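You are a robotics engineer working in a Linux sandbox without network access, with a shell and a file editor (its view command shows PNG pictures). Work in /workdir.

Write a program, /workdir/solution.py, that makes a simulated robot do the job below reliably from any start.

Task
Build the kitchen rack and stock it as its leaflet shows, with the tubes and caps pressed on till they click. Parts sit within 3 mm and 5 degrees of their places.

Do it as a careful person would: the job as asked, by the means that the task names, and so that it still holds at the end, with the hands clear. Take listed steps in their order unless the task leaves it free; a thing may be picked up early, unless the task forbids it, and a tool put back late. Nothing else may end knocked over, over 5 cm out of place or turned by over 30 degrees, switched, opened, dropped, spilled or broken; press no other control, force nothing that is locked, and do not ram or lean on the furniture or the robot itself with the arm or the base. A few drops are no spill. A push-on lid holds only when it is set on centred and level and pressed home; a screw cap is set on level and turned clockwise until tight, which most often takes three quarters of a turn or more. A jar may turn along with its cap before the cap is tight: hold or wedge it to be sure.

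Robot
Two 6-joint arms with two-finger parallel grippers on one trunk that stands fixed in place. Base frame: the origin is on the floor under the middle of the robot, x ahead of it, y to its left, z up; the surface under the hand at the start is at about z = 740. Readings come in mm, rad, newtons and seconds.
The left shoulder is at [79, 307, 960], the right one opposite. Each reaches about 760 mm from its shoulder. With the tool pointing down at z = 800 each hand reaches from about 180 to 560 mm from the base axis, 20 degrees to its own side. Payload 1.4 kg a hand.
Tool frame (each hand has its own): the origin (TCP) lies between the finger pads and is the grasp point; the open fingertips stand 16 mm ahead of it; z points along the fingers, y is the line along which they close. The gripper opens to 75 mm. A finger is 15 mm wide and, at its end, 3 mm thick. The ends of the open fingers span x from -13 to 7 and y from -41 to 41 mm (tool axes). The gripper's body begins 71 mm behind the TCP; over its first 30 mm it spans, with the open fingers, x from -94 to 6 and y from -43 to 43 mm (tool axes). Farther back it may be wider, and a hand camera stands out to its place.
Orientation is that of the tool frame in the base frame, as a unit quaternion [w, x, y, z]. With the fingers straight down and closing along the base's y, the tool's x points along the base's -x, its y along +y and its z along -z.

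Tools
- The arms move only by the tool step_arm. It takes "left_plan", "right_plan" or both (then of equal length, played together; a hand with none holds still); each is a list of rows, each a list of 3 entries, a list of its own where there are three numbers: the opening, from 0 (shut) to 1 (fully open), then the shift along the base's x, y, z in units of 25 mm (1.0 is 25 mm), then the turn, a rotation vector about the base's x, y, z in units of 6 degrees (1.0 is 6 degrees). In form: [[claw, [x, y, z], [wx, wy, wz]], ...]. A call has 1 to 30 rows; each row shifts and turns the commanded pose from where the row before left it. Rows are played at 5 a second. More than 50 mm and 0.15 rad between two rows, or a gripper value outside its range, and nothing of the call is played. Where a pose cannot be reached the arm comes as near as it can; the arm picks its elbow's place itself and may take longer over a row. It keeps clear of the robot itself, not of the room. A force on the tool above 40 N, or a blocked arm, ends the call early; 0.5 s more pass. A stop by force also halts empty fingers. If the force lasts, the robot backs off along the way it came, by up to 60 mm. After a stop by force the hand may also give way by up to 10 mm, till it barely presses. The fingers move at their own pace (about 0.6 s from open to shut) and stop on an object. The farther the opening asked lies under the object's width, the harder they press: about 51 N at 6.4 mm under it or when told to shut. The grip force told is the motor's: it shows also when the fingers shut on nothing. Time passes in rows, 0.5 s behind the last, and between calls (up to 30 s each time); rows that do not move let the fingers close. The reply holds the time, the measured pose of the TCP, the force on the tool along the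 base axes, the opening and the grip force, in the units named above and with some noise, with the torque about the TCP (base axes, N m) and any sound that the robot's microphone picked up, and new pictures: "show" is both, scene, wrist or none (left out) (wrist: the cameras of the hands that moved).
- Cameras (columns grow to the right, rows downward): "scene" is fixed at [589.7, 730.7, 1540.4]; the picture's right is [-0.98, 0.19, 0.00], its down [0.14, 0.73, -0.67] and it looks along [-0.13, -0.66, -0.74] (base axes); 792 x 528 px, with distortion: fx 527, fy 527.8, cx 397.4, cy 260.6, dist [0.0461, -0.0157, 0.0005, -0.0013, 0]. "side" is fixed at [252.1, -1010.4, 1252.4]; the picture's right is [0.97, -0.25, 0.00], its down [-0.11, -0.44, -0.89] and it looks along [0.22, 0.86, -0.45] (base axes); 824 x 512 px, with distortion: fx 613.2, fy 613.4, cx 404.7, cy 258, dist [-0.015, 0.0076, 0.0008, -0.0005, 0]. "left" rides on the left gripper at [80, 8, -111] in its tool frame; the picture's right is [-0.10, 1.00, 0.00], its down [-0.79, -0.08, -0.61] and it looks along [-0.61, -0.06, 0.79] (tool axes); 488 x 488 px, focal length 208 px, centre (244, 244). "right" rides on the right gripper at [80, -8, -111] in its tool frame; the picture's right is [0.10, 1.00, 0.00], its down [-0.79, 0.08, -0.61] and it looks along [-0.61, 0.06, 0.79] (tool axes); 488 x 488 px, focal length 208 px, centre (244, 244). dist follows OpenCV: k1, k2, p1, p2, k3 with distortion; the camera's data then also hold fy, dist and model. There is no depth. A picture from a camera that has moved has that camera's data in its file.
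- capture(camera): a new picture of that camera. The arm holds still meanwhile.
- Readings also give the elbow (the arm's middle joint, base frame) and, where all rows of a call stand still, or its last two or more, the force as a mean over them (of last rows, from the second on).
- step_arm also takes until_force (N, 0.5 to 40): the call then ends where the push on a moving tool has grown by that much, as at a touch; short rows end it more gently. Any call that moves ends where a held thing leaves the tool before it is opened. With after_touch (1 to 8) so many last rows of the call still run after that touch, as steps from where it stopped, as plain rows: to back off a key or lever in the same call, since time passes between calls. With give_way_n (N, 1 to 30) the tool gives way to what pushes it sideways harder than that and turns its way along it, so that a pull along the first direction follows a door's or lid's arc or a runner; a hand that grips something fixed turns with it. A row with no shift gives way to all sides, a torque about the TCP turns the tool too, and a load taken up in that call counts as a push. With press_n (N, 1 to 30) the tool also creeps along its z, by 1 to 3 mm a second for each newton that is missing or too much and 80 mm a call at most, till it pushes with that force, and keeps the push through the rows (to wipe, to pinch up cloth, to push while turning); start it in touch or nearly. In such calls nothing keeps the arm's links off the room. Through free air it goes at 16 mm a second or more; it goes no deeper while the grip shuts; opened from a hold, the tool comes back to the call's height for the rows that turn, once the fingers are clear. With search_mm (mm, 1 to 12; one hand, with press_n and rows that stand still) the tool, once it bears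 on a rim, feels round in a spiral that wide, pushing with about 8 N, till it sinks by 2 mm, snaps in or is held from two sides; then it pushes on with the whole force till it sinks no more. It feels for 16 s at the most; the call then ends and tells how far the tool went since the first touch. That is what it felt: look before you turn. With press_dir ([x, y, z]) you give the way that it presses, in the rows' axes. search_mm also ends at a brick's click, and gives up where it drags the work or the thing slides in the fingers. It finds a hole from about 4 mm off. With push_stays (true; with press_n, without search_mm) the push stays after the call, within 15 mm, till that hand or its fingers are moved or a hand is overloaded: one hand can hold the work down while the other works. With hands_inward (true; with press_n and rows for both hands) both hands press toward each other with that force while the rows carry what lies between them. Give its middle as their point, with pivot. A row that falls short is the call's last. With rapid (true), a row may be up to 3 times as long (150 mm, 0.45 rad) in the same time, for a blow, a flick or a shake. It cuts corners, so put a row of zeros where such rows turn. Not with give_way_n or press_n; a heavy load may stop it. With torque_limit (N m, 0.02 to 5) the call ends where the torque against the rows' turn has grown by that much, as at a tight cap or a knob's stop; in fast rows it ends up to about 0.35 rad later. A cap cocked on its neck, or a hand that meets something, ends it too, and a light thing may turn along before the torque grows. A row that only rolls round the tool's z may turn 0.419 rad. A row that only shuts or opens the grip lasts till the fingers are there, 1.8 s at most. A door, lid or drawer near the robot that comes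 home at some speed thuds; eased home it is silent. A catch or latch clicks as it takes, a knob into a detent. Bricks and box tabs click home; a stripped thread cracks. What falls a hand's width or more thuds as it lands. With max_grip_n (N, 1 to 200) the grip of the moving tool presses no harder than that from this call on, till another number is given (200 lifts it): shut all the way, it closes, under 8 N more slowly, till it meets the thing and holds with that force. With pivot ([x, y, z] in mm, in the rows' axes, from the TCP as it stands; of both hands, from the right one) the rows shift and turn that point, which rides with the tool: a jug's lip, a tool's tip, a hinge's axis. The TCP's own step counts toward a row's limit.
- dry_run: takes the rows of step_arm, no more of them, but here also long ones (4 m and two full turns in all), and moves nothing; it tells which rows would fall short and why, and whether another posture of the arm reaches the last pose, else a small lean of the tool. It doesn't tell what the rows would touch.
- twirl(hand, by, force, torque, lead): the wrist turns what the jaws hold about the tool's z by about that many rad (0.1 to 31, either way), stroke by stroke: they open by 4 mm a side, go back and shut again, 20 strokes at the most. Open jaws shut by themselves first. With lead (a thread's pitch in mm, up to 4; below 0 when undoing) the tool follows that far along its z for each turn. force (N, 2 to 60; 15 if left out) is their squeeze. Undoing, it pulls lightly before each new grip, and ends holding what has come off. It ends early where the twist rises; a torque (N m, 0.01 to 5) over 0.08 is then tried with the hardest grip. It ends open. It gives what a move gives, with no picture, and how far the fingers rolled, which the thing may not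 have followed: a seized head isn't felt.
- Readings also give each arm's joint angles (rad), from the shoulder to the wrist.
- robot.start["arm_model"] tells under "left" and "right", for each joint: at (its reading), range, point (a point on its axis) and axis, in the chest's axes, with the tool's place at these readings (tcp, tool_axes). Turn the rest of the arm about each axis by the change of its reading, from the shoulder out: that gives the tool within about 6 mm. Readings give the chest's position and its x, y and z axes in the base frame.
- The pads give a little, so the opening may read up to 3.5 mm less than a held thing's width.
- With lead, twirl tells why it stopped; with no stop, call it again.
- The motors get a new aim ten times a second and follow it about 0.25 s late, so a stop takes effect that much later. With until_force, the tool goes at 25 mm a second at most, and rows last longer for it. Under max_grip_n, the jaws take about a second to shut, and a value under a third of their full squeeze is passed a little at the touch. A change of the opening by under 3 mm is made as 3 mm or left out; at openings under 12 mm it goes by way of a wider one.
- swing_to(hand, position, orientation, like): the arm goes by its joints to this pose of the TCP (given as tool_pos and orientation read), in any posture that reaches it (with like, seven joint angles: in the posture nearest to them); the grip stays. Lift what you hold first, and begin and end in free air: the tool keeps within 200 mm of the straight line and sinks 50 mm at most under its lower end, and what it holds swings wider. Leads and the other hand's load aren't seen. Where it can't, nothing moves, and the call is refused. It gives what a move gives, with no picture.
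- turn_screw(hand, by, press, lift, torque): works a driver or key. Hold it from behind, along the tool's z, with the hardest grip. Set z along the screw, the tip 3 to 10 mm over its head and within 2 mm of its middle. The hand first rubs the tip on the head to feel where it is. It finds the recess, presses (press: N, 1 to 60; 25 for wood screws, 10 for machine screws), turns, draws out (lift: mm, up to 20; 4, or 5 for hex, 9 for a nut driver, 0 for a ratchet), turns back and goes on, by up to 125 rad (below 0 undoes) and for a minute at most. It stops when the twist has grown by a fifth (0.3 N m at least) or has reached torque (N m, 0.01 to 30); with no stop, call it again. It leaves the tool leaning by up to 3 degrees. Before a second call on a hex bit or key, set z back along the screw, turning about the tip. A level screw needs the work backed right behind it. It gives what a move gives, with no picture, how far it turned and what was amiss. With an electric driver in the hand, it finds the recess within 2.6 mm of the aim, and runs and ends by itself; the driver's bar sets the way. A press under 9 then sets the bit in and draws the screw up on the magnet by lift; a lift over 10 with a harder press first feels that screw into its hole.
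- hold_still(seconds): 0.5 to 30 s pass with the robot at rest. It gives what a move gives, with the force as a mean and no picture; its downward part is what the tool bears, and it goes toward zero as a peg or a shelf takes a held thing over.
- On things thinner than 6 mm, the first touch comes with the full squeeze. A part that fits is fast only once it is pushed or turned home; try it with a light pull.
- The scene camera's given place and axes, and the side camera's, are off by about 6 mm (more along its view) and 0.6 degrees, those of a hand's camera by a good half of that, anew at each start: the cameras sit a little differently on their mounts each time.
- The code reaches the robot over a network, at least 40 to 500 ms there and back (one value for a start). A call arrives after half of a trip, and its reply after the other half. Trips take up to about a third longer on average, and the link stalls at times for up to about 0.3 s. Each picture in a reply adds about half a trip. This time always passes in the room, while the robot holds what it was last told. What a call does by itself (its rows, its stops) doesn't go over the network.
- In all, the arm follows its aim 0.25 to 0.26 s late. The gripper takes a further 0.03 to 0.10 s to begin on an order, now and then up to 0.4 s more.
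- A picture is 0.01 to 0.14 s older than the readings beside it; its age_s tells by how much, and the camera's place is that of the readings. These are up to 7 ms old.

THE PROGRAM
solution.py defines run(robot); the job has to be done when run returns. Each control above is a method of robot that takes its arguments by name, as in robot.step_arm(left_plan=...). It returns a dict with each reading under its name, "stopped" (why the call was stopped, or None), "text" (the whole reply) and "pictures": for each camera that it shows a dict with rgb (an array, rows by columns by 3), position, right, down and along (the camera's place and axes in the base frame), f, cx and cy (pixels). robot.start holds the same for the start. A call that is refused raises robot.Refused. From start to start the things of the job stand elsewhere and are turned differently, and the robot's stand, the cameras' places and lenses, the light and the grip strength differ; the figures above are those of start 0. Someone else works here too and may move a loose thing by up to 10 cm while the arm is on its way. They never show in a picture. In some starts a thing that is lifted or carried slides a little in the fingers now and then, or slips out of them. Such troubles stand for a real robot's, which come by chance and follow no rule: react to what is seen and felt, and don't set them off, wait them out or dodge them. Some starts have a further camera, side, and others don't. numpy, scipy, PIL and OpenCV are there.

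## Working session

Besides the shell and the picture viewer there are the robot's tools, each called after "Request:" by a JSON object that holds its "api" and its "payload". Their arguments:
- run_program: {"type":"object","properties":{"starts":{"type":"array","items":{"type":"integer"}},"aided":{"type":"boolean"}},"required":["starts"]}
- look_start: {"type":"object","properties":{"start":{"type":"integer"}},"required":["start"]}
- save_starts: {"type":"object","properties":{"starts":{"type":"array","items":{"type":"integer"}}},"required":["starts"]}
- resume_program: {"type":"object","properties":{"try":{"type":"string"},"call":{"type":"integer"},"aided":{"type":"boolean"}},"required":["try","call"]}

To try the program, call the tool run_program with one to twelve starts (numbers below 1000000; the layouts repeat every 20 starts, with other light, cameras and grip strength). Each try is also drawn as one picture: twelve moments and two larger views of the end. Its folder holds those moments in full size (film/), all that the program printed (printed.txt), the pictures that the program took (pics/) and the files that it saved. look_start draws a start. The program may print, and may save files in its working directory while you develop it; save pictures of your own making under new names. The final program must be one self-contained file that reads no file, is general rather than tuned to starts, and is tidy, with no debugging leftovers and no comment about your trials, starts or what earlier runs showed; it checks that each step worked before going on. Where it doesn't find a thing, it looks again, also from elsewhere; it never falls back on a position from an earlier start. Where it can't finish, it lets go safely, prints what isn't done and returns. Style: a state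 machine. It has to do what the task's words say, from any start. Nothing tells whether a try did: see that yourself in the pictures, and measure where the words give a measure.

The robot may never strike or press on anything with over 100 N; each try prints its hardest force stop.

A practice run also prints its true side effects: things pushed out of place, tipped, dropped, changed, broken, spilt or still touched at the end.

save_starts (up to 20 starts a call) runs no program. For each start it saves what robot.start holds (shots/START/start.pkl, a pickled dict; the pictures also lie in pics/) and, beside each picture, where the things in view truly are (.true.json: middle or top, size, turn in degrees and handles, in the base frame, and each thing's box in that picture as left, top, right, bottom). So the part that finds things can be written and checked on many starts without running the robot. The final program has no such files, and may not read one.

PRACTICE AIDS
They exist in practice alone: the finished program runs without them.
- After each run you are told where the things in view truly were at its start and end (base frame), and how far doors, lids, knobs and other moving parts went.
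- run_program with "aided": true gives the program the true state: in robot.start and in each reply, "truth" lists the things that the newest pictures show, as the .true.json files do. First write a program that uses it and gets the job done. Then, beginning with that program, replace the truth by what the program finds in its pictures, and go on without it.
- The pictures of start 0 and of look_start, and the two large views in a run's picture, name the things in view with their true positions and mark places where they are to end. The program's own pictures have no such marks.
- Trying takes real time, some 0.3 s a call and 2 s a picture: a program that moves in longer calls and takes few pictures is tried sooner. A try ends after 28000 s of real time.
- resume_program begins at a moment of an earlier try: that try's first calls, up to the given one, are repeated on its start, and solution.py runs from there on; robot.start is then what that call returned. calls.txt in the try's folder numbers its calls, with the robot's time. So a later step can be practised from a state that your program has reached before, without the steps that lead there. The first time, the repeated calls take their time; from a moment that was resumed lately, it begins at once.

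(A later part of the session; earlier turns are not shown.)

```bash
cd /workdir; cat src/p1_geometry* src/p2_shapes*
```

```text
"""Builds the kitchen rack and stocks it as its leaflet shows.

The arms are soft and their readings are off, so every step is guided by the hand
cameras: known outlines are fitted to the pictures, and one Kalman filter keeps the
errors of both arms and the places of all parts. Units are mm, rad and newtons.
"""
import collections
import contextlib
import functools
import itertools

import cv2
import numpy as np
from scipy.ndimage import distance_transform_edt, map_coordinates
from scipy.sparse.csgraph import dijkstra
from scipy.spatial import ConvexHull, cKDTree
from scipy.spatial.transform import Rotation

# ---------------------------------------------------------------- geometry

X, Y, Z = np.eye(3)
DEG = np.pi / 180
TABLE_Z = 740.0


def norm(v):
    return np.linalg.norm(v, axis=-1)


def unit(v):
    return v / (norm(v)[..., None] + 1e-12)


def frame(R=np.eye(3), p=(0, 0, 0)):
    """Pose matrices from rotations and places; both may be stacks."""
    R, p = np.asarray(R, float), np.asarray(p, float)
    T = np.zeros(np.broadcast_shapes(R.shape[:-2], p.shape[:-1]) + (4, 4))
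    T[..., :3, :3], T[..., :3, 3], T[..., 3, 3] = R, p, 1
    return T


def shift(x=0.0, y=0.0, z=0.0):
    return frame(p=np.stack(np.broadcast_arrays(x, y, z), -1))


def spin(axis, angle):
    """Turn about the x, y or z axis (0, 1, 2)."""
    angle = np.asarray(angle, float)
    T = np.zeros(angle.shape + (4, 4))
    i, j = (axis + 1) % 3, (axis + 2) % 3
    T[..., i, i] = T[..., j, j] = np.cos(angle)
    T[..., j, i], T[..., i, j] = np.sin(angle), -np.sin(angle)
    T[..., axis, axis] = T[..., 3, 3] = 1
    return T


def inverse(T):
    R = np.swapaxes(T[..., :3, :3], -1, -2)
    return frame(R, -(R @ T[..., :3, 3:])[..., 0])


def apply(T, points):
    return points @ np.swapaxes(T[..., :3, :3], -1, -2) + T[..., None, :3, 3]


def moved(T, by):
    """The pose shifted along the world's axes."""
    return frame(T[..., :3, :3], T[..., :3, 3] + by)


def nudge(twist):
    """Pose of a small shift and turn, given as six numbers."""
    return frame(Rotation.from_rotvec(twist[..., 3:]).as_matrix(), twist[..., :3])


def twist_of(T):
    return np.concatenate([T[..., :3, 3], Rotation.from_matrix(T[..., :3, :3]).as_rotvec()], -1)


def adjoint(T):
    """Takes a twist in T's own axes to the axes that T is given in."""
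    R, p = T[:3, :3], T[:3, 3]
    return np.block([[R, np.cross(p, R.T).T], [np.zeros((3, 3)), R]])


def heading(v):
    return np.arctan2(v[..., 1], v[..., 0])


def angle_between(a, b):
    return np.arccos(np.clip((unit(a) * unit(b)).sum(-1), -1, 1))


def blend(A, B, n):
    """n poses from just after A up to B, with the origin on a straight line."""
    u = np.arange(1, n + 1)[:, None] / n
    turn = Rotation.from_matrix(B[:3, :3] @ A[:3, :3].T).as_rotvec()
    return frame(Rotation.from_rotvec(u * turn).as_matrix() @ A[:3, :3], A[:3, 3] + u * (B - A)[:3, 3])


# ---------------------------------------------------------------- arm kinematics

# The first joint is kept short of its end, where the arm would swing into the trunk.
JOINT_LOW = np.array([-2.583, -1.536, 0.035, -1.536, 0.035, -2.059])
JOINT_HIGH = np.array([1.12, 2.059, 3.054, 1.536, 3.107, 2.059])
JOINT_STIFFNESS = np.array([300, 320, 300, 15, 15, 15]) * 1000.0
UPPER_ARM, FOREARM, WRIST_DROP = 264.0, (245.0, 60.0), 74.0
FINGERS_DOWN = frame(np.diag([-1.0, 1, -1]))
WRIST_TO_TOOL = FINGERS_DOWN @ shift(44, 0, 166.3)


def link_frames(side, q):
    """Frames behind each of the six joints, then the tool's; side is 1 for left, -1 for right."""
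    q = np.moveaxis(np.asarray(q, float), -1, 0)
    steps = (shift(60, 300 * side, 960) @ spin(2, -side * q[0]),
             shift(20) @ spin(1, q[1]),
             shift(z=UPPER_ARM) @ spin(1, q[2] - np.pi / 2),
             shift(FOREARM[0], 0, FOREARM[1]) @ spin(1, q[3] - np.pi / 2),
             shift(z=-WRIST_DROP) @ spin(0, side * (q[4] - np.pi / 2)),
             spin(2, side * q[5]),
             WRIST_TO_TOOL)
    return list(itertools.accumulate(steps, np.matmul))


def joint_slack(q):
    """About how far (mm) the hand can go before a joint is at its end."""
    return 200 * np.minimum(q - JOINT_LOW, JOINT_HIGH - q).min(-1)


def joints_for(side, tool):
    """Joint angles for tool poses, and the slack (mm) left to full stretch or to a joint's end."""
    wrist = tool @ inverse(WRIST_TO_TOOL)
    w = wrist[..., :3, 3] - (60, 300 * side, 960)
    swing = heading(w)
    M = spin(2, -swing) @ wrist
    pitch = np.arctan2(M[..., 0, 2], M[..., 2, 2])
    lean = np.arcsin(np.clip(-M[..., 1, 2], -1, 1))
    roll = np.arctan2(M[..., 1, 0], M[..., 1, 1])
    r = np.hypot(w[..., 0], w[..., 1]) - 20 + WRIST_DROP * np.sin(pitch)
    z = w[..., 2] + WRIST_DROP * np.cos(pitch)
    a, b, span = UPPER_ARM, np.hypot(*FOREARM), np.hypot(r, z)
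    d = np.clip(span, 30, a + b - 1e-6)
    rise = np.arctan2(z, r)
    upper = np.pi / 2 - rise - np.arccos((a * a + d * d - b * b) / (2 * a * d))
    fore = np.arctan2(FOREARM[1], FOREARM[0]) - rise + np.arccos((b * b + d * d - a * a) / (2 * b * d))
    q = np.stack([-side * swing, upper, fore - upper + np.pi / 2, pitch - fore + np.pi / 2,
                  side * lean + np.pi / 2, side * roll], -1)
    return q, np.minimum(a + b - span, joint_slack(q))


def bearing_down(side, q, point, force):
    """The joint angles to command, so that the soft joints bear down with a force at a point of the tool."""
    signs, links = (-side, 1, 1, 1, side, side), link_frames(side, q)
    at = links[-1][..., :3, :3] @ point + links[-1][..., :3, 3]
    lift = [s * np.cross(T[..., :3, k], at - T[..., :3, 3])[..., 2] for T, k, s in zip(links, (2, 1, 1, 1, 0, 2), signs)]
    return q - np.stack(lift, -1) * force / JOINT_STIFFNESS


def aimed(azimuth, tilt, roll=0.0):
    """Tool turned from straight down: leaning by tilt toward azimuth, then about its closing normal."""
    return spin(2, azimuth) @ spin(0, roll) @ spin(1, -np.asarray(tilt, float)) @ FINGERS_DOWN


# ---------------------------------------------------------------- shapes

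TRAY_HALF, TRAY_CORNER, TRAY_WALL, TRAY_FLOOR, TRAY_RIM = (115.0, 75.0), 14.0, 2.5, 4.0, 18.0
PEGS = np.array([[97.0, 57, 0], [-97, 57, 0], [-97, -57, 0], [97, -57, 0]])
PEG_RADIUS, PEG_TOP, COLLAR_RADIUS = 7.6, 32.0, 12.0
BASE_PADS, SHELF_FEET = 3.0, 12.0
TUBE_RADIUS, TUBE_BORE = 11.0, 8.0
CAP_RADIUS, CAP_HEIGHT = 12.0, 21.0
BOX_LENGTH, BOX_WIDTH = 180.0, 56.0
FULL_OPENING, FINGERTIP = 75.0, 16.0

# Colours are log(R/G) and log(B/G); those of the parts are given less the table's, each with its spread.
USUAL_TABLE = (0.17, -0.3)
GREEN = [(-0.58, 0.08, 0.24, 0.16)]
BEIGE = [(-0.13, 0.14, 0.06, 0.07)]
ORANGE = [(0.50, -0.60, 0.17, 0.30)]
STEEL = [(-0.17, 0.27, 0.09, 0.14)]
BLUE = [(-0.65, 0.65, 0.30, 0.22), (-0.16, 0.25, 0.08, 0.10)]
PINK = [(0.22, 0.34, 0.14, 0.13), (0.60, 0.40, 0.30, 0.20)]
WOOD = [(0.0, 0.0, 0.09, 0.12)]
YELLOW = [(0.04, -0.90, 0.12, 0.35), (0.22, -0.30, 0.12, 0.16)]


class Hull:
    """A convex piece of a solid."""

    def __init__(self, points):
        self.points = np.asarray(points, float)
        self.planes = np.unique(ConvexHull(self.points).equations.round(5), axis=0)
        self.middle = (self.points.min(0) + self.points.max(0)) / 2
        self.radius = norm(self.points - self.middle).max()


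def block(xs, ys, zs):
    return Hull(list(itertools.product(xs, ys, zs)))


def around(n):
    a = (np.arange(n) + 0.5) * 2 * np.pi / n
    return np.c_[np.cos(a), np.sin(a), np.zeros(n)]


def column(at, profile, n=16):
    """Upright round piece; profile lists (height, radius)."""
    return Hull(np.vstack([at + around(n) * r * 1.01 + Z * z for z, r in profile]))


def line(a, b, n):
    """Samples on an edge: their places, and the half step to the next one."""
    a, b = np.asarray(a, float), np.asarray(b, float)
    return a + (np.arange(n)[:, None] + 0.5) / n * (b - a), np.tile((b - a) / n / 2, (n, 1))


def ring(at, radius, n):
    return at + around(n) * radius, np.cross(Z, around(n)) * radius * np.pi / n * 0.6


def rounded_outline(inset):
    """Corner arcs of the tray's outline, in order, as (points, outward normals)."""
    normals = around(16)
    centres = np.sign(normals) * (TRAY_HALF[0] - TRAY_CORNER, TRAY_HALF[1] - TRAY_CORNER, 0)
    return centres + normals * (TRAY_CORNER - inset), normals


def tray_loop(inset, z):
    points, normals = rounded_outline(inset)
    a, b = TRAY_HALF[0] - inset, TRAY_HALF[1] - inset
    u, v = TRAY_HALF[0] - TRAY_CORNER, TRAY_HALF[1] - TRAY_CORNER
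    return ([(points + Z * z, np.cross(Z, normals) * 1.5)]
            + [line((-u, s * b, z), (u, s * b, z), 24) for s in (1, -1)]
            + [line((s * a, -v, z), (s * a, v, z), 15) for s in (1, -1)])


def outside(a, b):
    return np.hypot(np.maximum(a, 0), np.maximum(b, 0)) + np.minimum(np.maximum(a, b), 0)


def lattice(xs, ys, zs, radius=0.0):
    return [(*p, radius) for p in itertools.product(xs, ys, zs)]


class Shape:
    """A solid with the edges by which it is known in a picture.

    Outlines count only where something else lies behind them, creases wherever they show.
    Flanks are upright cones (place, z0, r0, z1, r1, samples) whose edges depend on the eye.
    For keeping clear, a shape is also given as blocks (x, y, half x, half y, corner radius,
    bottom, top; mirrored in x and y) and as a cloud of balls (x, y, z, radius).
    """

    def __init__(self, hulls, colours, outlines=(), creases=(), flanks=(), blocks=(), balls=(), shiny=False):
        self.hulls, self.colours, self.flanks, self.shiny = hulls, np.array(colours), flanks, shiny
        self.outlines, self.creases = list(outlines), list(creases)
        self.blocks, self.balls = blocks, np.array(balls, float)
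        self.corners = np.vstack([h.points for h in hulls])
        self.low, self.high = self.corners.min(0), self.corners.max(0)
        self.radius, self.middle = norm(self.corners).max(), (self.low + self.high) / 2
        self.small = self.radius < 60

    def distance(self, points):
        """From points in the shape's axes to its blocks."""
        x, y, z = np.abs(points[..., 0]), np.abs(points[..., 1]), points[..., 2]
        nearest = np.inf
        for cx, cy, hx, hy, r, bottom, top in self.blocks:
            flat = outside(np.abs(x - cx) - hx + r, np.abs(y - cy) - hy + r) - r
            nearest = np.minimum(nearest, outside(flat, np.maximum(bottom - z, z - top)))
        return nearest

    def edges(self, eye):
        """Samples on the edges: their places, their steps, the edge that each lies on and whether that is a crease."""
        parts = list(self.outlines)
        for at, z0, r0, z1, r1, n in self.flanks:
            to_eye = (eye - at)[:2]
            half = np.arccos(np.clip((r0 + (r1 - r0) * (eye[2] - z0) / (z1 - z0)) / norm(to_eye), -1, 1))
            for a in heading(to_eye) + half, heading(to_eye) - half:
                out = np.array([np.cos(a), np.sin(a), 0])
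                parts.append(line(at + out * r0 + Z * z0, at + out * r1 + Z * z1, n))
        points, steps = zip(*parts, *self.creases)
        edge = np.repeat(np.arange(len(points)), [len(p) for p in points])
        return np.vstack(points), np.vstack(steps), edge, edge >= len(parts)

    def depth(self, eye, rays):
        """How far unit rays from the eye run before they meet the solid."""
        nearest = np.full(len(rays), np.inf)
        for hull in self.hulls:
            to_hull = hull.middle - eye
            close = np.flatnonzero(to_hull @ to_hull - np.maximum(rays @ to_hull, 0) ** 2 < hull.radius ** 2)
            if len(close):
                slope = rays[close] @ hull.planes[:, :3].T + 1e-12
                t = -(hull.planes[:, :3] @ eye + hull.planes[:, 3]) / slope
                enter = np.where(slope < 0, t, -np.inf).max(1)
                hit = (enter < np.where(slope > 0, t, np.inf).min(1)) & (enter > 0)
                nearest[close] = np.minimum(nearest[close], np.where(hit, enter, np.inf))
        return nearest


def slab(half_x, half_y, height):
    """A plain block to keep clear of; the origin is the middle of its bottom."""
    return Shape([block((-half_x, half_x), (-half_y, half_y), (0, height))], WOOD, blocks=[(0, 0, half_x, half_y, 20, 0, height)])


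def tray_shape(colours, feet):
    """Base or shelf; the origin is the middle of its underside."""
    outer, inner, under = (rounded_outline(i)[0] for i in (-0.25, TRAY_WALL, 1.5))
    hulls = [Hull(np.vstack([under, outer + Z * 2.5, outer + Z * TRAY_FLOOR]))]
    for i in range(1, 17, 2):
        for piece in [(i + k) % 16 for k in (0, 1)], [(i + k) % 16 for k in (1, 2)]:
            wall = np.vstack([outer[piece], inner[piece]])
            hulls.append(Hull(np.vstack([wall + Z * 2.5, wall + Z * TRAY_RIM])))
    outlines = tray_loop(0, TRAY_RIM) + tray_loop(TRAY_WALL, TRAY_RIM) + tray_loop(1, 1)
    creases, flanks = [], []
    for at in PEGS:
        peg = [(TRAY_RIM, PEG_RADIUS), (PEG_TOP - 3.5, PEG_RADIUS), (PEG_TOP, 5.5)]
        hulls += [column(at, [(TRAY_FLOOR, COLLAR_RADIUS), (TRAY_RIM, COLLAR_RADIUS)]), column(at, peg)]
        creases += [ring(at + Z * TRAY_RIM, COLLAR_RADIUS, 16), ring(at + Z * PEG_TOP, 5.5, 10)]
        corner = np.sign(at) * (TRAY_HALF[0] - TRAY_CORNER, TRAY_HALF[1] - TRAY_CORNER, 0)
        flanks += [(at, TRAY_FLOOR, COLLAR_RADIUS, TRAY_RIM, COLLAR_RADIUS, 3), (at, *peg[0], *peg[1], 4),
                   (at, *peg[1], *peg[2], 1), (corner, 3, TRAY_CORNER, TRAY_RIM - 1, TRAY_CORNER, 3)]
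        if feet > BASE_PADS:
            foot = [(0, PEG_RADIUS), (3.5 - feet, PEG_RADIUS), (-feet, 5.5)]
            hulls.append(column(at, foot))
            flanks.append((at, *foot[0], *foot[1], 3))
            outlines.append(ring(at - Z * feet, 5.5, 10))
    (a, b), (px, py, _), w = TRAY_HALF, PEGS[0], TRAY_WALL / 2
    blocks = [(0, 0, a, b, TRAY_CORNER, 0, TRAY_FLOOR), (a - w, 0, w, b - 6, 0, 0, TRAY_RIM), (0, b - w, a - 6, w, 0, 0, TRAY_RIM),
              (px, py, *[COLLAR_RADIUS] * 3, 0, TRAY_RIM), (px, py, *[PEG_RADIUS] * 3, -feet, PEG_TOP)]
    balls = (lattice(np.linspace(9 - a, a - 9, 13), (9 - b, b - 9), [9], 9) + lattice((9 - a, a - 9), np.linspace(-50, 50, 7), [9], 9)
             + lattice(np.linspace(-84, 84, 8), np.linspace(-44, 44, 5), [9], 9) + lattice((-px, px), (-py, py), (7 - feet, 25), 7))
    return Shape(hulls, colours, outlines, creases, flanks, blocks, balls)


def tube_shape(length):
    """The origin is the tube's middle, z its axis."""
    origin, ends = np.zeros(3), (-length / 2, length / 2)
    profile = [(z, TUBE_RADIUS) for z in ends]
    return Shape([column(origin, profile)], STEEL, [ring(Z * z, TUBE_RADIUS, 20) for z in ends],
                 [ring(Z * z, TUBE_BORE, 18) for z in ends], [(origin, z, TUBE_RADIUS, 0, TUBE_RADIUS, 8) for z in ends],
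                 [(0, 0, *[TUBE_RADIUS] * 3, *ends)], lattice([0], [0], np.linspace(ends[0] + 9, ends[1] - 9, 7), TUBE_RADIUS), shiny=True)


def cap_shape():
    """The origin is the middle of the cap's mouth."""
    origin, profile = np.zeros(3), [(0, CAP_RADIUS), (CAP_HEIGHT, CAP_RADIUS)]
    return Shape([column(origin, profile)], GREEN, [ring(Z * z, r, 24) for z, r in profile], [],
                 [(origin, *profile[0], *profile[1], 6)], [(0, 0, *[CAP_RADIUS] * 3, 0, CAP_HEIGHT)],
                 [(0, 0, CAP_HEIGHT / 2, CAP_RADIUS)])


def box_shape(height, colours):
    """The origin is the middle of the box's bottom."""
    a, b = BOX_LENGTH / 2, BOX_WIDTH / 2
    hull = block((-a, a), (-b, b), (0, height))
    edges = [line(p, q, int(norm(q - p) / 12) + 6)
             for p, q in itertools.combinations(hull.points, 2) if np.count_nonzero(p - q) == 1]
    balls = lattice(np.linspace(3 - a, a - 3, 13), np.linspace(3 - b, b - 3, 4), (3, height - 3), 3)
    return Shape([hull], colours, [], edges, [], [(0, 0, a, b, 0, 0, height)], balls)


# A finger in tool axes, y from its pad: (z, x of its back, x of its front, thickness).
FINGER = [(16, -4.7, 7, 2.8), (2, -17.1, 7, 5.4), (-6, -22.2, 7, 6.6), (-20, -31.4, 7, 11.4), (-35, -48, 7, 18),
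          (-50, -94, 7, 30), (-71, -94, 7, 30)]
HAND_BODY = [block((-94, 6), (-43, 43), (-90, -71)), block((-94, 7), (-43, 43), (-71, -58)),
             column(np.array([-44.0, 0, 0]), [(-90, 30), (-200, 30)], 8)]


def hand_shape(opening):
    """The gripper at an opening, in tool axes."""
    hulls, outlines = list(HAND_BODY), []
    for s in (1, -1):
        levels = [np.array([(x, s * (opening / 2 + y), z) for x in (back, front) for y in (0.3, thick)])
                  for z, back, front, thick in FINGER]
        hulls += [Hull(np.vstack(pair)) for pair in zip(levels, levels[1:])]
        outlines += [line(a[3], b[3], n) for a, b, n in zip(levels, levels[1:], (7, 4, 8, 8))]
        outlines += [line(a[0], b[0], n) for a, b, n in zip(levels, levels[1:], (7, 4, 8))]
        outlines += [line(levels[0][2], levels[0][k], 2) for k in (0, 3)]
    return Shape(hulls, STEEL, outlines)


def finger_balls():
    """Balls that fill one finger, y from its pad."""
    z, back, front, thick = np.array(FINGER[::-1]).T
    balls = []
    for at in (14.6, 10, 5, 0, -7, -15, -25, -38, -59):
        r = min(np.interp(at, z, thick) / 2, 13)
        x0, x1 = np.interp(at, z, back) + r, 7 - r
        balls += lattice(np.linspace(x0, x1, int((x1 - x0) / (2.5 * r + 5)) + 2), [r + 0.3 + 3 * (at < -50)], [at], r)
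    return np.array(balls)


FINGER_BALLS = finger_balls()
PALM_BALLS = np.array(lattice(np.linspace(-82, -6, 4), (-31, 0, 31), [-76], 13) + lattice([-44], [0], (-108, -138, -168), 31)
                      + lattice((0, 20, 40, 60), [0], [-121], 9))
CAMERA_BALL = np.array([88.0, 8, -121, 16])
FOREARM_BALLS = np.array(lattice(np.linspace(0, FOREARM[0], 6), [0], [FOREARM[1]], 42))
WRIST_BALLS = np.array([[40.0, 0, -30, 28], [62, 0, -WRIST_DROP, 38]])


def hand_balls(side, opening):
    """Balls that fill the hand, in tool axes: the fingers' come first."""
    finger = FINGER_BALLS + (0, opening / 2, 0, 0)
    return np.vstack([finger, finger * (1, -1, 1, 1), PALM_BALLS, CAMERA_BALL * (1, side, 1, 1)])


SHAPES = {"base": tray_shape(GREEN, BASE_PADS), "beige shelf": tray_shape(BEIGE, SHELF_FEET),
          "orange shelf": tray_shape(ORANGE, SHELF_FEET), "long tube": tube_shape(85), "short tube": tube_shape(60),
          "cap": cap_shape(), "blue box": box_shape(50, BLUE), "pink box": box_shape(36, PINK), "yellow box": box_shape(40, YELLOW)}
```

```bash
cd /workdir; cat src/p3_vision* src/p3z*
```

```text
# ---------------------------------------------------------------- belief and pictures

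class Belief:
    """One Gaussian over the errors of the arms, the cameras and the parts' places."""

    def __init__(self):
        self.x, self.P = np.zeros(0), np.zeros((0, 0))
        self.things = []

    def add(self, spread, mean=0.0):
        at = slice(len(self.x), len(self.x) + len(spread))
        self.x = np.r_[self.x, np.zeros(len(spread)) + mean]
        self.P = np.pad(self.P, (0, len(spread)))
        self.forget(at, spread)
        return at

    def forget(self, at, spread):
        self.P[at], self.P[:, at] = 0, 0
        self.P[at, at] = np.diag(np.square(spread))

    def loosen(self, at, spread):
        self.P[at, at] += np.diag(np.square(spread))

    def replace(self, at, G):
        """From now on these six errors are G times those of before."""
        PG = self.P @ G.T
        self.P[:, at], self.P[at] = PG, PG.T
        self.P[at, at] = G @ PG

    def columns(self, at, block):
        J = np.zeros((6, len(self.x)))
        J[:, at] = block
        return J

    def update(self, G, step, information):
        """Takes in a fit that moved the twist G x by step and added this information on it."""
        PG = self.P @ G.T
        S = G @ PG
        self.x += PG @ np.linalg.solve(S + 1e-12 * np.eye(6), step)
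        self.P -= PG @ np.linalg.solve(information @ S + np.eye(6), information) @ PG.T
        self.P = (self.P + self.P.T) / 2
        for thing in self.things:
            change = nudge(self.x[thing.at])
            thing.local, self.x[thing.at] = thing.local @ change, 0
            into_new_axes = adjoint(inverse(change))
            self.P[thing.at] = into_new_axes @ self.P[thing.at]
            self.P[:, thing.at] = self.P[:, thing.at] @ into_new_axes.T


def spread(across, up, tilt, turn):
    """Doubt in a pose: mm across and along its z, degrees of tilt and of turn about its z."""
    return np.array([across, across, up, tilt * DEG, tilt * DEG, turn * DEG])


class Thing:
    """Anything with a pose, given in the world or in a parent (a hand or another thing)."""

    def __init__(self, belief, kind, shape, pose, doubt, parent=None):
        self.belief, self.kind, self.shape = belief, kind, shape
        self.local, self.parent, self.at = pose, parent, belief.add(doubt)
        belief.things.append(self)

    @property
    def pose(self):
        return self.local if self.parent is None else self.parent.pose @ self.local

    @property
    def place(self):
        return self.pose[:3, 3]

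    def jacobian(self):
        J = self.belief.columns(self.at, adjoint(self.pose))
        return J if self.parent is None else J + self.parent.jacobian()

    def put(self, local, doubt, parent=None):
        self.local, self.parent = local, parent
        self.belief.forget(self.at, doubt)

    def loosen(self, doubt, axes=np.eye(4)):
        """Adds doubt, which is given along axes that have this pose on the thing."""
        root = adjoint(axes) * doubt
        self.belief.P[self.at, self.at] += root @ root.T


class Picture:
    """A camera's picture, with its colours measured against the table's."""

    def __init__(self, data, camera, table_colour):
        self.camera, self.silhouettes = camera, {}
        self.rgb = data["rgb"].astype(np.float32)
        self.size = np.array(self.rgb.shape[1::-1])
        self.focal, self.centre = data["f"], np.array([data["cx"], data["cy"]]) - 0.5
        soft = cv2.GaussianBlur(self.rgb, (0, 0), 1.0)
        self.noise = 1.0 + 2.0 * np.median(np.abs(self.rgb - soft)[::3, ::3])
        self.light = soft.mean(2) + 2
        self.table_colour = np.float32(table_colour)
        self.colour = np.log(soft[..., [0, 2]] + 2) - np.log(soft[..., 1:2] + 2) - self.table_colour

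    def true_table_colour(self, hand):
        """The colour that most of the table has in this picture."""
        grid = np.mgrid[240:720:8, -520:580:8, TABLE_Z:TABLE_Z + 1].reshape(3, -1).T
        local = apply(inverse(self.camera.pose), grid)
        colours, found = self.lookup(self.colour, local[self.lookup(~self.covered([hand]), local)]), np.zeros(2)
        for width in (0.25, 0.15, 0.1, 0.1):
            found = np.median(colours[norm(colours - found) < width], 0)
        return self.table_colour + found

    def project(self, points):
        """Pixels of points given in the camera's axes."""
        return points[..., :2] / np.maximum(points[..., 2:], 1) * self.focal + self.centre

    def pixels(self, points, border=3):
        uv = self.project(points)
        return uv, (points[..., 2] > 15) & (uv > border).all(-1) & (uv < self.size - 1 - border).all(-1)

    def likeness(self, colours, window=(slice(None), slice(None))):
        """From 0 to 1, how well each pixel has one of these colours."""
        off = [(self.colour[window] - np.float32(c[:2])) / np.float32(c[2:]) for c in colours]
        return np.exp(-0.5 * np.min([(o * o).sum(-1) for o in off], 0))

    def dark(self):
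        """From 0 to 1, how much darker each pixel is than its surroundings."""
        usual = cv2.medianBlur(np.uint8(np.minimum(self.light, 255)), 61) + np.float32(1)
        return np.clip((0.5 - self.light / usual) / 0.15, 0, 1)

    def striking(self):
        """From 0 to 1, how much each pixel differs from its surroundings in any way."""
        soft = cv2.GaussianBlur(self.rgb, (0, 0), 1.0)
        usual = cv2.medianBlur(np.uint8(soft), 61) + np.float32(0.5)
        return np.clip(np.abs(np.log((soft + 8) / (usual + 8))).max(2) / 0.12 - 0.5, 0, 1)

    def wood(self):
        return self.likeness(WOOD) * (1 - self.dark)

    def silhouette(self, thing):
        """On a coarse grid, the pixels whose rays meet the thing."""
        width, height = self.size
        uv = np.mgrid[1.5:width:4, 1.5:height:4].T
        rays = unit(np.dstack([(uv - self.centre) / self.focal, np.ones(uv.shape[:2])])).reshape(-1, 3)
        pose = inverse(self.camera.pose) @ thing.pose
        return np.isfinite(thing.shape.depth(inverse(pose)[:3, 3], rays @ pose[:3, :3])).reshape(uv.shape[:2])

    def covered(self, things):
        """The pixels that show one of these things, or lie next to one."""
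        for thing in things:
            if thing not in self.silhouettes:
                self.silhouettes[thing] = self.silhouette(thing)
        mask = np.uint8(np.any([self.silhouettes[thing] for thing in things], 0))
        return cv2.dilate(cv2.resize(mask, tuple(self.size), interpolation=cv2.INTER_NEAREST), np.ones((5, 5), np.uint8)) > 0

    def lookup(self, image, points):
        """The image's values at points given in the camera's axes; zero beyond its borders."""
        uv = np.clip(self.project(points) + 1.5, 0, self.size + 1).astype(int) * (points[..., 2:] > 15)
        return np.pad(image, ((1, 1), (1, 1)) + ((0, 0),) * (image.ndim - 2))[uv[..., 1], uv[..., 0]]

    def sample(self, image, uv):
        flat = uv.reshape(len(uv), -1, 2).astype(np.float32)
        values = cv2.remap(image, flat, None, cv2.INTER_LINEAR, borderMode=cv2.BORDER_REPLICATE)
        return values.reshape(uv.shape[:-1] + image.shape[2:])


class Outline:
    """The edges of a shape that a picture should show, with the shape at a pose in the camera's axes.

    Each edge may show a little off its true place, and more so on shiny metal: these are its biases.
    """

    def __init__(self, picture, shape, pose, screens):
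        self.picture, self.shape = picture, shape
        eye = inverse(pose)[:3, 3]
        samples = shape.edges(eye)
        seen = picture.pixels(apply(pose, samples[0]), 4)[1]
        points, steps, edge, crease = (values[seen] for values in samples)
        at = apply(pose, points)
        along = picture.project(apply(pose, points + steps)) - picture.project(at)
        normal = unit(along)[:, ::-1] * (1, -1)
        aside = np.c_[normal, np.zeros(len(at))] * at[:, 2:] / picture.focal
        far = norm(at)
        own = shape.depth(eye, unit(np.vstack([at + 0.9 * aside, at - 0.9 * aside])) @ pose[:3, :3]).reshape(2, -1)
        wide = unit(np.vstack([at + 2.5 * aside, at - 2.5 * aside]))
        other = np.full(len(wide), np.inf)
        for screen, screen_pose in screens:
            other = np.minimum(other, screen.depth(inverse(screen_pose)[:3, 3], wide @ screen_pose[:3, :3]))
        free = (own.max(0) > far - 2.5) & (other.reshape(2, -1).min(0) > far - 3)
        stands_out = (own.max(0) > far + 7) & (own.min(0) < far + 7)
        keep = free & (stands_out | crease) & (norm(along) > 0.15)
        outward = np.where(own[0] < own[1], -1, 1)
        self.points, self.normal = points[keep], (normal * outward[:, None])[keep]
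        doubt = outward * np.where(crease | (not shape.shiny), 0.25, 0.9)
        self.biases = (edge[keep, None] == np.unique(edge[keep])) * doubt[keep, None]
        self.border = np.isinf(own.max(0))[keep]
        self.half = np.clip(norm(along), 0.7, 3.0)[keep]
        self.weight = np.where(self.border, 1.0, np.where(crease[keep] & shape.shiny, 1.5, 0.35)) * np.clip(norm(along)[keep], 0.3, 1.5) / 1.5

    def pixels(self, pose):
        return self.picture.project(apply(pose, self.points))

    def slopes(self, pose):
        """How each sample's pixel moves with a twist in the shape's axes."""
        step = np.array([0.05] * 3 + [0.0005] * 3)
        return np.moveaxis((self.pixels(pose @ nudge(np.diag(step))) - self.pixels(pose)) / step[:, None, None], 0, -1)

    def scorer(self, pose, blur, reach):
        """A function that rates many poses near this one by how well the edges meet the picture."""
        picture, uv = self.picture, self.pixels(pose)
        low = np.clip(uv.min(0) - reach, 0, picture.size - 8).astype(int)
        high = np.clip(uv.max(0) + reach, low + 8, picture.size).astype(int)
        window = (slice(low[1], high[1]), slice(low[0], high[0]))
        layers = np.dstack([picture.likeness(self.shape.colours, window), picture.colour[window] * 5,
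                            np.log(picture.light[window]) * 2]).astype(np.float32)
        layers = cv2.GaussianBlur(layers, (0, 0), blur)
        gy, gx = (g * np.float32(2.5 * np.hypot(blur, 1)) for g in np.gradient(layers, axis=(0, 1)))
        tensor = np.dstack([(a[..., 1:] * b[..., 1:]).sum(2) for a, b in ((gx, gx), (gx, gy), (gy, gy))])
        tensor /= tensor[..., :1] + tensor[..., 2:] + 0.4
        field = np.pad(np.dstack([gx[..., 0], gy[..., 0], tensor]), ((1, 1), (1, 1), (0, 0)))
        pick = np.unique(np.linspace(0, len(uv) - 1, 160).astype(int))
        (nx, ny), border = self.normal[pick].T, self.border[pick]
        mix = np.c_[-nx * border, -ny * border, nx * nx - 0.3, 2 * nx * ny, ny * ny - 0.3]
        mix = np.float32(mix * self.weight[pick, None] / self.weight[pick].sum())

        def score(poses):
            at = np.clip(picture.project(apply(poses, self.points[pick])) - low + 1.5, 0, high - low + 1).astype(int)
            return np.einsum("hsk,sk->h", field[at[..., 1], at[..., 0]], mix)
        return score

    def find_edges(self, pose, reach):
        """Offsets along each normal at which the picture has an edge, and how sure each one is."""
        picture, uv = self.picture, self.pixels(pose)
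        s = np.arange(-reach - 3.5, reach + 3.6, 0.5)
        along = self.normal[:, ::-1] * (1, -1) * self.half[:, None]
        grid = uv[:, None, None] + s[:, None, None] * self.normal[:, None, None]
        profile = picture.sample(picture.rgb, grid + np.linspace(-1, 1, 5)[:, None] * along[:, None, None]).mean(2)
        inner, outer = profile[:, 3:-6] + profile[:, 4:-5], profile[:, 5:-4] + profile[:, 6:-3]
        inner, outer = (inner + profile[:, 2:-7]) / 3, (outer + profile[:, 7:-2]) / 3
        level = norm(profile).mean(1, keepdims=True) + 5
        hue = norm(np.cross(inner, outer)) / level
        shade = np.abs(norm(outer) - norm(inner))
        strength = np.hypot(hue, shade * np.where(self.border, 0.2, 0.5)[:, None])
        before, here, after = strength[:, :-2], strength[:, 1:-1], strength[:, 2:]
        offset = s[5:-6] + 0.25 + 0.25 * np.clip((before - after) / np.minimum(before - 2 * here + after, -1e-6), -1, 1)
        floor = 0.012 * level + 0.25 * picture.noise
        sure = ((here >= before) & (here > after)) * here ** 2 / (here ** 2 + floor ** 2)
        sure *= np.minimum(here / (strength.max(1, keepdims=True) + 1e-6) * 2, 1)
        inside = np.log(profile[:, 1:-10] + 2)
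        off = [(inside[..., [0, 2]] - inside[..., 1:2] - picture.table_colour - c[:2]) / c[2:] for c in self.shape.colours]
        alike = np.exp(-0.125 * np.min([(o * o).sum(-1) for o in off], 0))
        return offset, sure * np.where(self.border[:, None], 0.3 + 0.7 * alike, 1)


class Fit:
    """The pose of a thing that best explains one picture, given what was believed before."""

    def __init__(self, picture, thing, screens, roughly_there=False):
        self.thing, self.quality, self.count = thing, 0.0, 0
        to_camera = inverse(picture.camera.pose)
        screens = [(shape, to_camera @ pose) for shape, pose in screens]
        self.start = to_camera @ thing.pose
        self.G = adjoint(inverse(thing.pose)) @ (thing.jacobian() - picture.camera.jacobian())
        self.prior = self.G @ thing.belief.P @ self.G.T + np.diag(spread(0.05, 0.05, 0.02, 0.02) ** 2)
        self.sight = np.r_[inverse(self.start)[:3, 3], 0, 0, 0]
        self.pixel = norm(self.sight) / picture.focal
        self.cloud = self.prior
        if roughly_there:
            near = np.diag(spread(4, 4, 4.5, 4.5) ** 2) + np.outer(self.sight, self.sight) * 0.03 ** 2
            self.cloud = np.linalg.inv(np.linalg.inv(self.prior) + np.linalg.inv(near))
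        self.step, self.surprise = np.zeros(6), 0.0
        for stage in (self.search, self.refine, self.refine):
            self.outline = Outline(picture, thing.shape, self.pose, screens)
            if self.outline.weight.sum() < 6:
                self.quality = self.count = 0.0
                return
            stage()

    @property
    def pose(self):
        return self.start @ nudge(self.step)

    def search(self):
        """Narrows a cloud of guesses down to the best, from coarse to fine."""
        slopes = self.outline.slopes(self.start)
        doubt = np.sqrt(np.percentile(np.einsum("sik,kl,sil->s", slopes, self.cloud, slopes), 80))
        if doubt < 1.0:
            return
        rng, root = np.random.default_rng(0), np.linalg.cholesky(self.cloud)
        guesses = rng.normal(size=(int(np.clip(200 * doubt, 400, 2500)), 6)) * 1.3
        blur = np.clip(doubt / 3, 1.2, 4)
        for width in (0.45, 0.3, 0.2, 0.12, 0.08):
            score = self.outline.scorer(self.start, blur, 4 * doubt + 8)
            rating = score(self.start @ nudge(guesses @ root.T)) - 0.004 * (guesses ** 2).sum(1)
            best = guesses[np.argsort(-rating)[:20]]
            pairs = rng.integers(0, 20, (3, 350))
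            fresh = best[pairs[0] // 2] + 0.6 * (best[pairs[1]] - best[pairs[2]])
            guesses = np.vstack([best, fresh + rng.normal(size=fresh.shape) * width * min(1, 3 / doubt)])
            blur = max(blur * 0.7, 0.8)
        self.step = root @ best[0]

    def refine(self):
        outline = self.outline
        offset, sure = outline.find_edges(self.pose, 3)
        J = np.c_[np.einsum("si,sik->sk", outline.normal, outline.slopes(self.pose)), outline.biases]
        state = np.r_[self.step, np.zeros(J.shape[1] - 6)]
        offset, stiffness = offset + (J @ state)[:, None], np.eye(len(state))
        stiffness[:6, :6] = np.linalg.inv(self.prior)
        scale = min(1, 40 / outline.weight.sum()) / 0.4 ** 2
        for width in (1.5, 1.1, 0.8, 0.7, 0.6):
            miss = offset - (J @ state)[:, None]
            vote = sure * np.exp(-0.5 * (miss / width) ** 2)
            total = vote.sum(1)
            weight = scale * outline.weight * total / (total + 0.15)
            whole = J.T @ (J * weight[:, None]) + stiffness
            state += np.linalg.solve(whole, J.T @ (weight * (vote * miss).sum(1) / (total + 1e-9)) - stiffness @ state)
        self.step, self.information = state[:6], np.linalg.inv(np.linalg.inv(whole)[:6, :6]) - stiffness[:6, :6]
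        self.met = (sure * (np.abs(miss) < 0.9)).max(1)
        self.quality = np.average(self.met, weights=outline.weight)
        self.count = outline.weight.sum()
        self.surprise = np.sqrt(self.step @ stiffness[:6, :6] @ self.step)

    def accept(self):
        """Takes the fit in, allowing for errors that all its edges share."""
        shared = np.diag((spread(0.3, 0.3, 0.15, 0.15) * self.pixel) ** 2)
        shared += np.outer(self.sight, self.sight) * (0.002 + 0.4 * self.pixel / self.thing.shape.radius) ** 2
        soften = np.linalg.inv(np.eye(6) + self.information @ shared)
        information = soften @ self.information
        stiffness = np.linalg.inv(self.prior)
        step = np.linalg.solve(stiffness + information, soften @ (stiffness + self.information) @ self.step)
        self.thing.belief.update(self.G, step, information)


# ---------------------------------------------------------------- finding parts

GRID_STEP = 8
TABLE_GRID = np.mgrid[184:1000:GRID_STEP, -760:820:GRID_STEP, TABLE_Z:TABLE_Z + 1][..., 0].transpose(1, 2, 0)


def family(kind):
    return kind.split()[-1]


def on_table(kind, turn):
    """The pose in which a part that is turned in this way rests on the table, over the origin."""
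    lowest = -BASE_PADS if kind == "base" else apply(turn, SHAPES[kind].corners)[:, 2].min()
    return shift(z=TABLE_Z - lowest) @ turn


def ways_to_lie(kind):
    """Poses in which a part can rest, the usual one first."""
    upright, on_its_side = frame(), spin(1, np.pi / 2)
    turns = {"tube": (on_its_side, upright), "cap": (upright, on_its_side)}.get(family(kind), (upright,))
    return [on_table(kind, turn) for turn in turns]


def lying_doubt(kind, pose, across, turn, rise=0.2, tilt=0.05):
    """Doubt in the pose of a part at rest; a round part's turn about its axis is of no account."""
    up = np.abs(pose[2, :3]) > 0.7
    turns = np.where(up, turn, tilt) * (1, 1, 0.001 if SHAPES[kind].small else 1)
    return np.r_[np.where(up, rise, across), turns * DEG]


class Terrain:
    """The heights at which a falling part would meet the table or one of the solids, around a place."""

    STEP, REACH = 2.5, 250

    def __init__(self, solids, shape, place):
        self.shape, self.place = shape, place * (1, 1, 0)
        span = slice(-self.REACH, self.REACH + 1, self.STEP)
        sky = self.place + 1e5 * Z
        rays = unit(np.mgrid[span, span, 0:1].reshape(3, -1).T + self.place + TABLE_Z * Z - sky)
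        depth = np.min([solid.depth(apply(inverse(pose), sky[None])[0], rays @ pose[:3, :3]) for solid, pose in solids], 0, initial=1e6)
        heights = np.maximum(sky[2] + depth * rays[:, 2], TABLE_Z).reshape(int(len(rays) ** 0.5), -1)
        self.heights = cv2.dilate(heights, np.ones((3, 3) if shape.small else (7, 7), np.uint8))

    def height(self, places):
        at = np.clip(((places - self.place)[..., :2] + self.REACH) / self.STEP + 0.5, 0, len(self.heights) - 1).astype(int)
        return self.heights[at[..., 0], at[..., 1]]

    def lower(self, poses):
        """The poses, raised or lowered till the part touches."""
        balls = apply(poses, self.shape.balls[:, :3])
        return moved(poses, Z * (self.height(balls) + self.shape.balls[:, 3] - balls[..., 2]).max(-1, keepdims=True))


Verdict = collections.namedtuple("Verdict", "filled worst_filled worst_border in_view")


class Colours:
    """Rates poses of one kind of part in a picture: its colours should fill it and the table's surround it.

    Where a terrain is given, the part may lie on anything in it, and any other colour may surround it."""

    def __init__(self, picture, kind, covered, terrain=None):
        self.picture, self.shape, self.to_camera = picture, SHAPES[kind], inverse(picture.camera.pose)
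        own, chief = picture.likeness(self.shape.colours), picture.likeness(self.shape.colours[:1])
        if family(kind) == "tube" and terrain:
            own = chief = picture.striking
        elif family(kind) == "tube":
            own = np.maximum(np.minimum(1 - picture.wood, 1.5 * own ** 0.25), picture.dark)
        self.layers = np.dstack([own, 1 - own if terrain else picture.wood, np.ones_like(own), chief]) * ~covered[..., None]
        self.terrain, self.body = terrain, self.shape.corners.copy()
        if family(kind) in ("base", "shelf"):
            self.body[:, 2] = np.clip(self.body[:, 2], 0, TRAY_RIM)
        low, high = self.body.min(0), self.body.max(0)
        self.middle, self.half = (low + high) / 2, (high - low) / 2
        self.core = self.middle + np.random.default_rng(0).uniform(-1, 1, (50, 3)) * (self.half - 3)
        corners = block(*zip(low - 3, high + 3)).points
        self.shell = np.vstack([line(p, q, int(norm(q - p) / norm(self.half) * 5) + 1)[0]
                                for p, q in itertools.combinations(corners, 2) if np.count_nonzero(p - q) == 1])

    def rate(self, poses):
        """A quick rating of many poses, with the part taken as a block."""
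        poses = self.to_camera @ poses
        core, shell = (self.picture.lookup(self.layers, apply(poses, points)) for points in (self.core, self.shell))
        eye = inverse(poses)[..., None, :3, 3]
        t = (self.middle + np.array([-1, 1])[:, None, None, None] * self.half - eye) / (self.shell - eye + 1e-9)
        beside = t.min(0).max(-1) > t.max(0).min(-1)
        core, shell = core.mean(-2), (shell * beside[..., None]).sum(-2) / (beside.sum(-1, keepdims=True) + 1e-9)
        filled, bordered = core[:, 0] / (core[:, 2] + 0.02), shell[:, 1] / (shell[:, 2] + 0.02)
        return (filled - 0.2) * bordered * np.minimum((core[:, 2] + shell[:, 2]) / 1.4, 1) * np.minimum(core[:, 3] * 5, 1)

    def outline(self, points):
        """The corners of the pixels' hull, for points given in the camera's axes."""
        return cv2.convexHull(np.float32(self.picture.project(points)))[:, 0].astype(float)

    def judge(self, pose):
        """How well the part's true outline at this pose agrees with the colours."""
        picture, points = self.picture, apply(self.to_camera @ pose, self.body)
        outline = self.outline(points)
        ahead = np.roll(outline, -1, 0) - outline
        way = np.r_[0, np.cumsum(norm(ahead))]
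        at = np.linspace(0, way[-1], 120, endpoint=False)
        edge = np.minimum(np.searchsorted(way, at, "right"), len(ahead)) - 1
        along = unit(ahead[edge])
        rim, out = outline[edge] + along * (at - way[edge])[:, None], along[:, ::-1] * (1, -1)
        inside = rim.mean(0) + (rim - 1.5 * out - rim.mean(0)) * np.array([1, 0.85, 0.6, 0.3])[:, None, None]
        uv = np.concatenate([inside, rim + out * np.array([2.5, 4])[:, None, None]])
        values = picture.sample(self.layers, uv) * ((uv > 0) & (uv < picture.size - 1)).all(-1, keepdims=True)
        core, shell = values[:4].mean(0), values[4:].mean(0)
        sides = np.maximum(out @ around(8)[:, :2].T, 0).T ** 4
        return Verdict(core[:, 0].mean() / (core[:, 2].mean() + 0.02), ((sides @ core[:, 0] + 0.5) / (sides @ core[:, 2] + 0.5)).min(),
                       ((sides @ shell[:, 1] + 0.5) / (sides @ shell[:, 2] + 0.5)).min(), core[:, 2].mean() * (points[:, 2].min() > 15))

    def tube_lengths(self, pose):
        """For a tube on this pose's axis: from -1 (short) to 1 (long), and the best pose for each kind."""
        gain, found, sums = self.layers[..., 0] - 0.33 * self.layers[..., 2], {}, []
        for kind in ("long tube", "short tube"):
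            poses, rated = pose @ shift(z=np.arange(-20, 21, 2.0)), []
            for each in poses:
                mask = np.zeros(gain.shape, np.uint8)
                cv2.fillConvexPoly(mask, np.int32(16 * self.outline(apply(self.to_camera @ each, SHAPES[kind].corners))), 1, shift=4)
                rated.append((gain[mask > 0].sum(), np.count_nonzero(mask)))
            rated = np.array(rated)
            best = (rated[:, 0] - 0.001 * rated[:, 1] * np.abs(np.arange(-10, 11))).argmax()
            found[kind] = poses[best]
            sums.append(rated[best])
        more_gain, more_area = sums[0] - sums[1]
        return np.clip(more_gain / (0.33 * max(more_area, 20)), -1, 1), found

    def guesses(self, rest, most, lean=0.0):
        """The likeliest poses of a part that lies in this way or leans by about so much, best first."""
        shape, terrain, rng = self.shape, self.terrain, np.random.default_rng(0)
        middle = apply(rest, self.middle[None])[0]
        step = 1 + int(shape.radius / 70)
        scatter = np.array([4 * step, 4 * step, 0.12, lean, lean * (not shape.small)])

        def posed(places):
            x, y, turn, pitch, roll = places.T
            poses = shift(x, y, middle[2]) @ spin(2, turn) @ spin(1, pitch) @ spin(0, roll) @ moved(rest, -middle)
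            return terrain.lower(poses) if terrain else poses

        seeds = np.pad(TABLE_GRID[::step, ::step, :2].reshape(-1, 2), ((0, 0), (0, 3)))
        if terrain:
            seeds = seeds[norm(seeds[:, :2] - terrain.place[:2]) < terrain.REACH - shape.radius / 2]
        local = apply(self.to_camera @ posed(seeds), self.middle[None])[:, 0]
        tint = self.picture.lookup(cv2.blur(self.layers, (3 * step ** 2,) * 2), local)
        near_ground = self.picture.lookup(cv2.blur(self.layers[..., 1], (40 * step ** 2,) * 2), local)
        seeds = seeds[(tint[:, 0] > 0.4) & (tint[:, 3] > 0.15) & (near_ground > 0.1) & (norm(local) < 620)]
        turns = np.arange(1 if shape.small and abs(rest[2, 2]) > 0.5 else 12) * np.pi / 12
        places = np.repeat(seeds, len(turns), 0)
        places[:, 2] = np.tile(turns, len(seeds))
        places[:, 3:] = rng.normal(size=(len(places), 2)) * scatter[3:]
        rating, found = np.concatenate([self.rate(posed(p)) for p in np.array_split(places, len(places) // 1000 + 1)]), []
        while len(found) < most and rating.max(initial=0) > 0.12:
            best = places[rating.argmax()]
            rating[norm(places[:, :2] - best[:2]) < min(0.6 * shape.radius, 25 if terrain else np.inf)] = 0
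            for width in np.repeat((1, 0.7, 0.4, 0.25), 3 if lean else 1):
                tries = np.vstack([best, best + rng.normal(size=(100, 5)) * scatter * width])
                rated = self.rate(posed(tries))
                best = tries[rated.argmax()]
            found.append((rated.max(), posed(best[None])[0]))
        return [pose for _, pose in sorted(found, key=lambda guess: -guess[0])]
```

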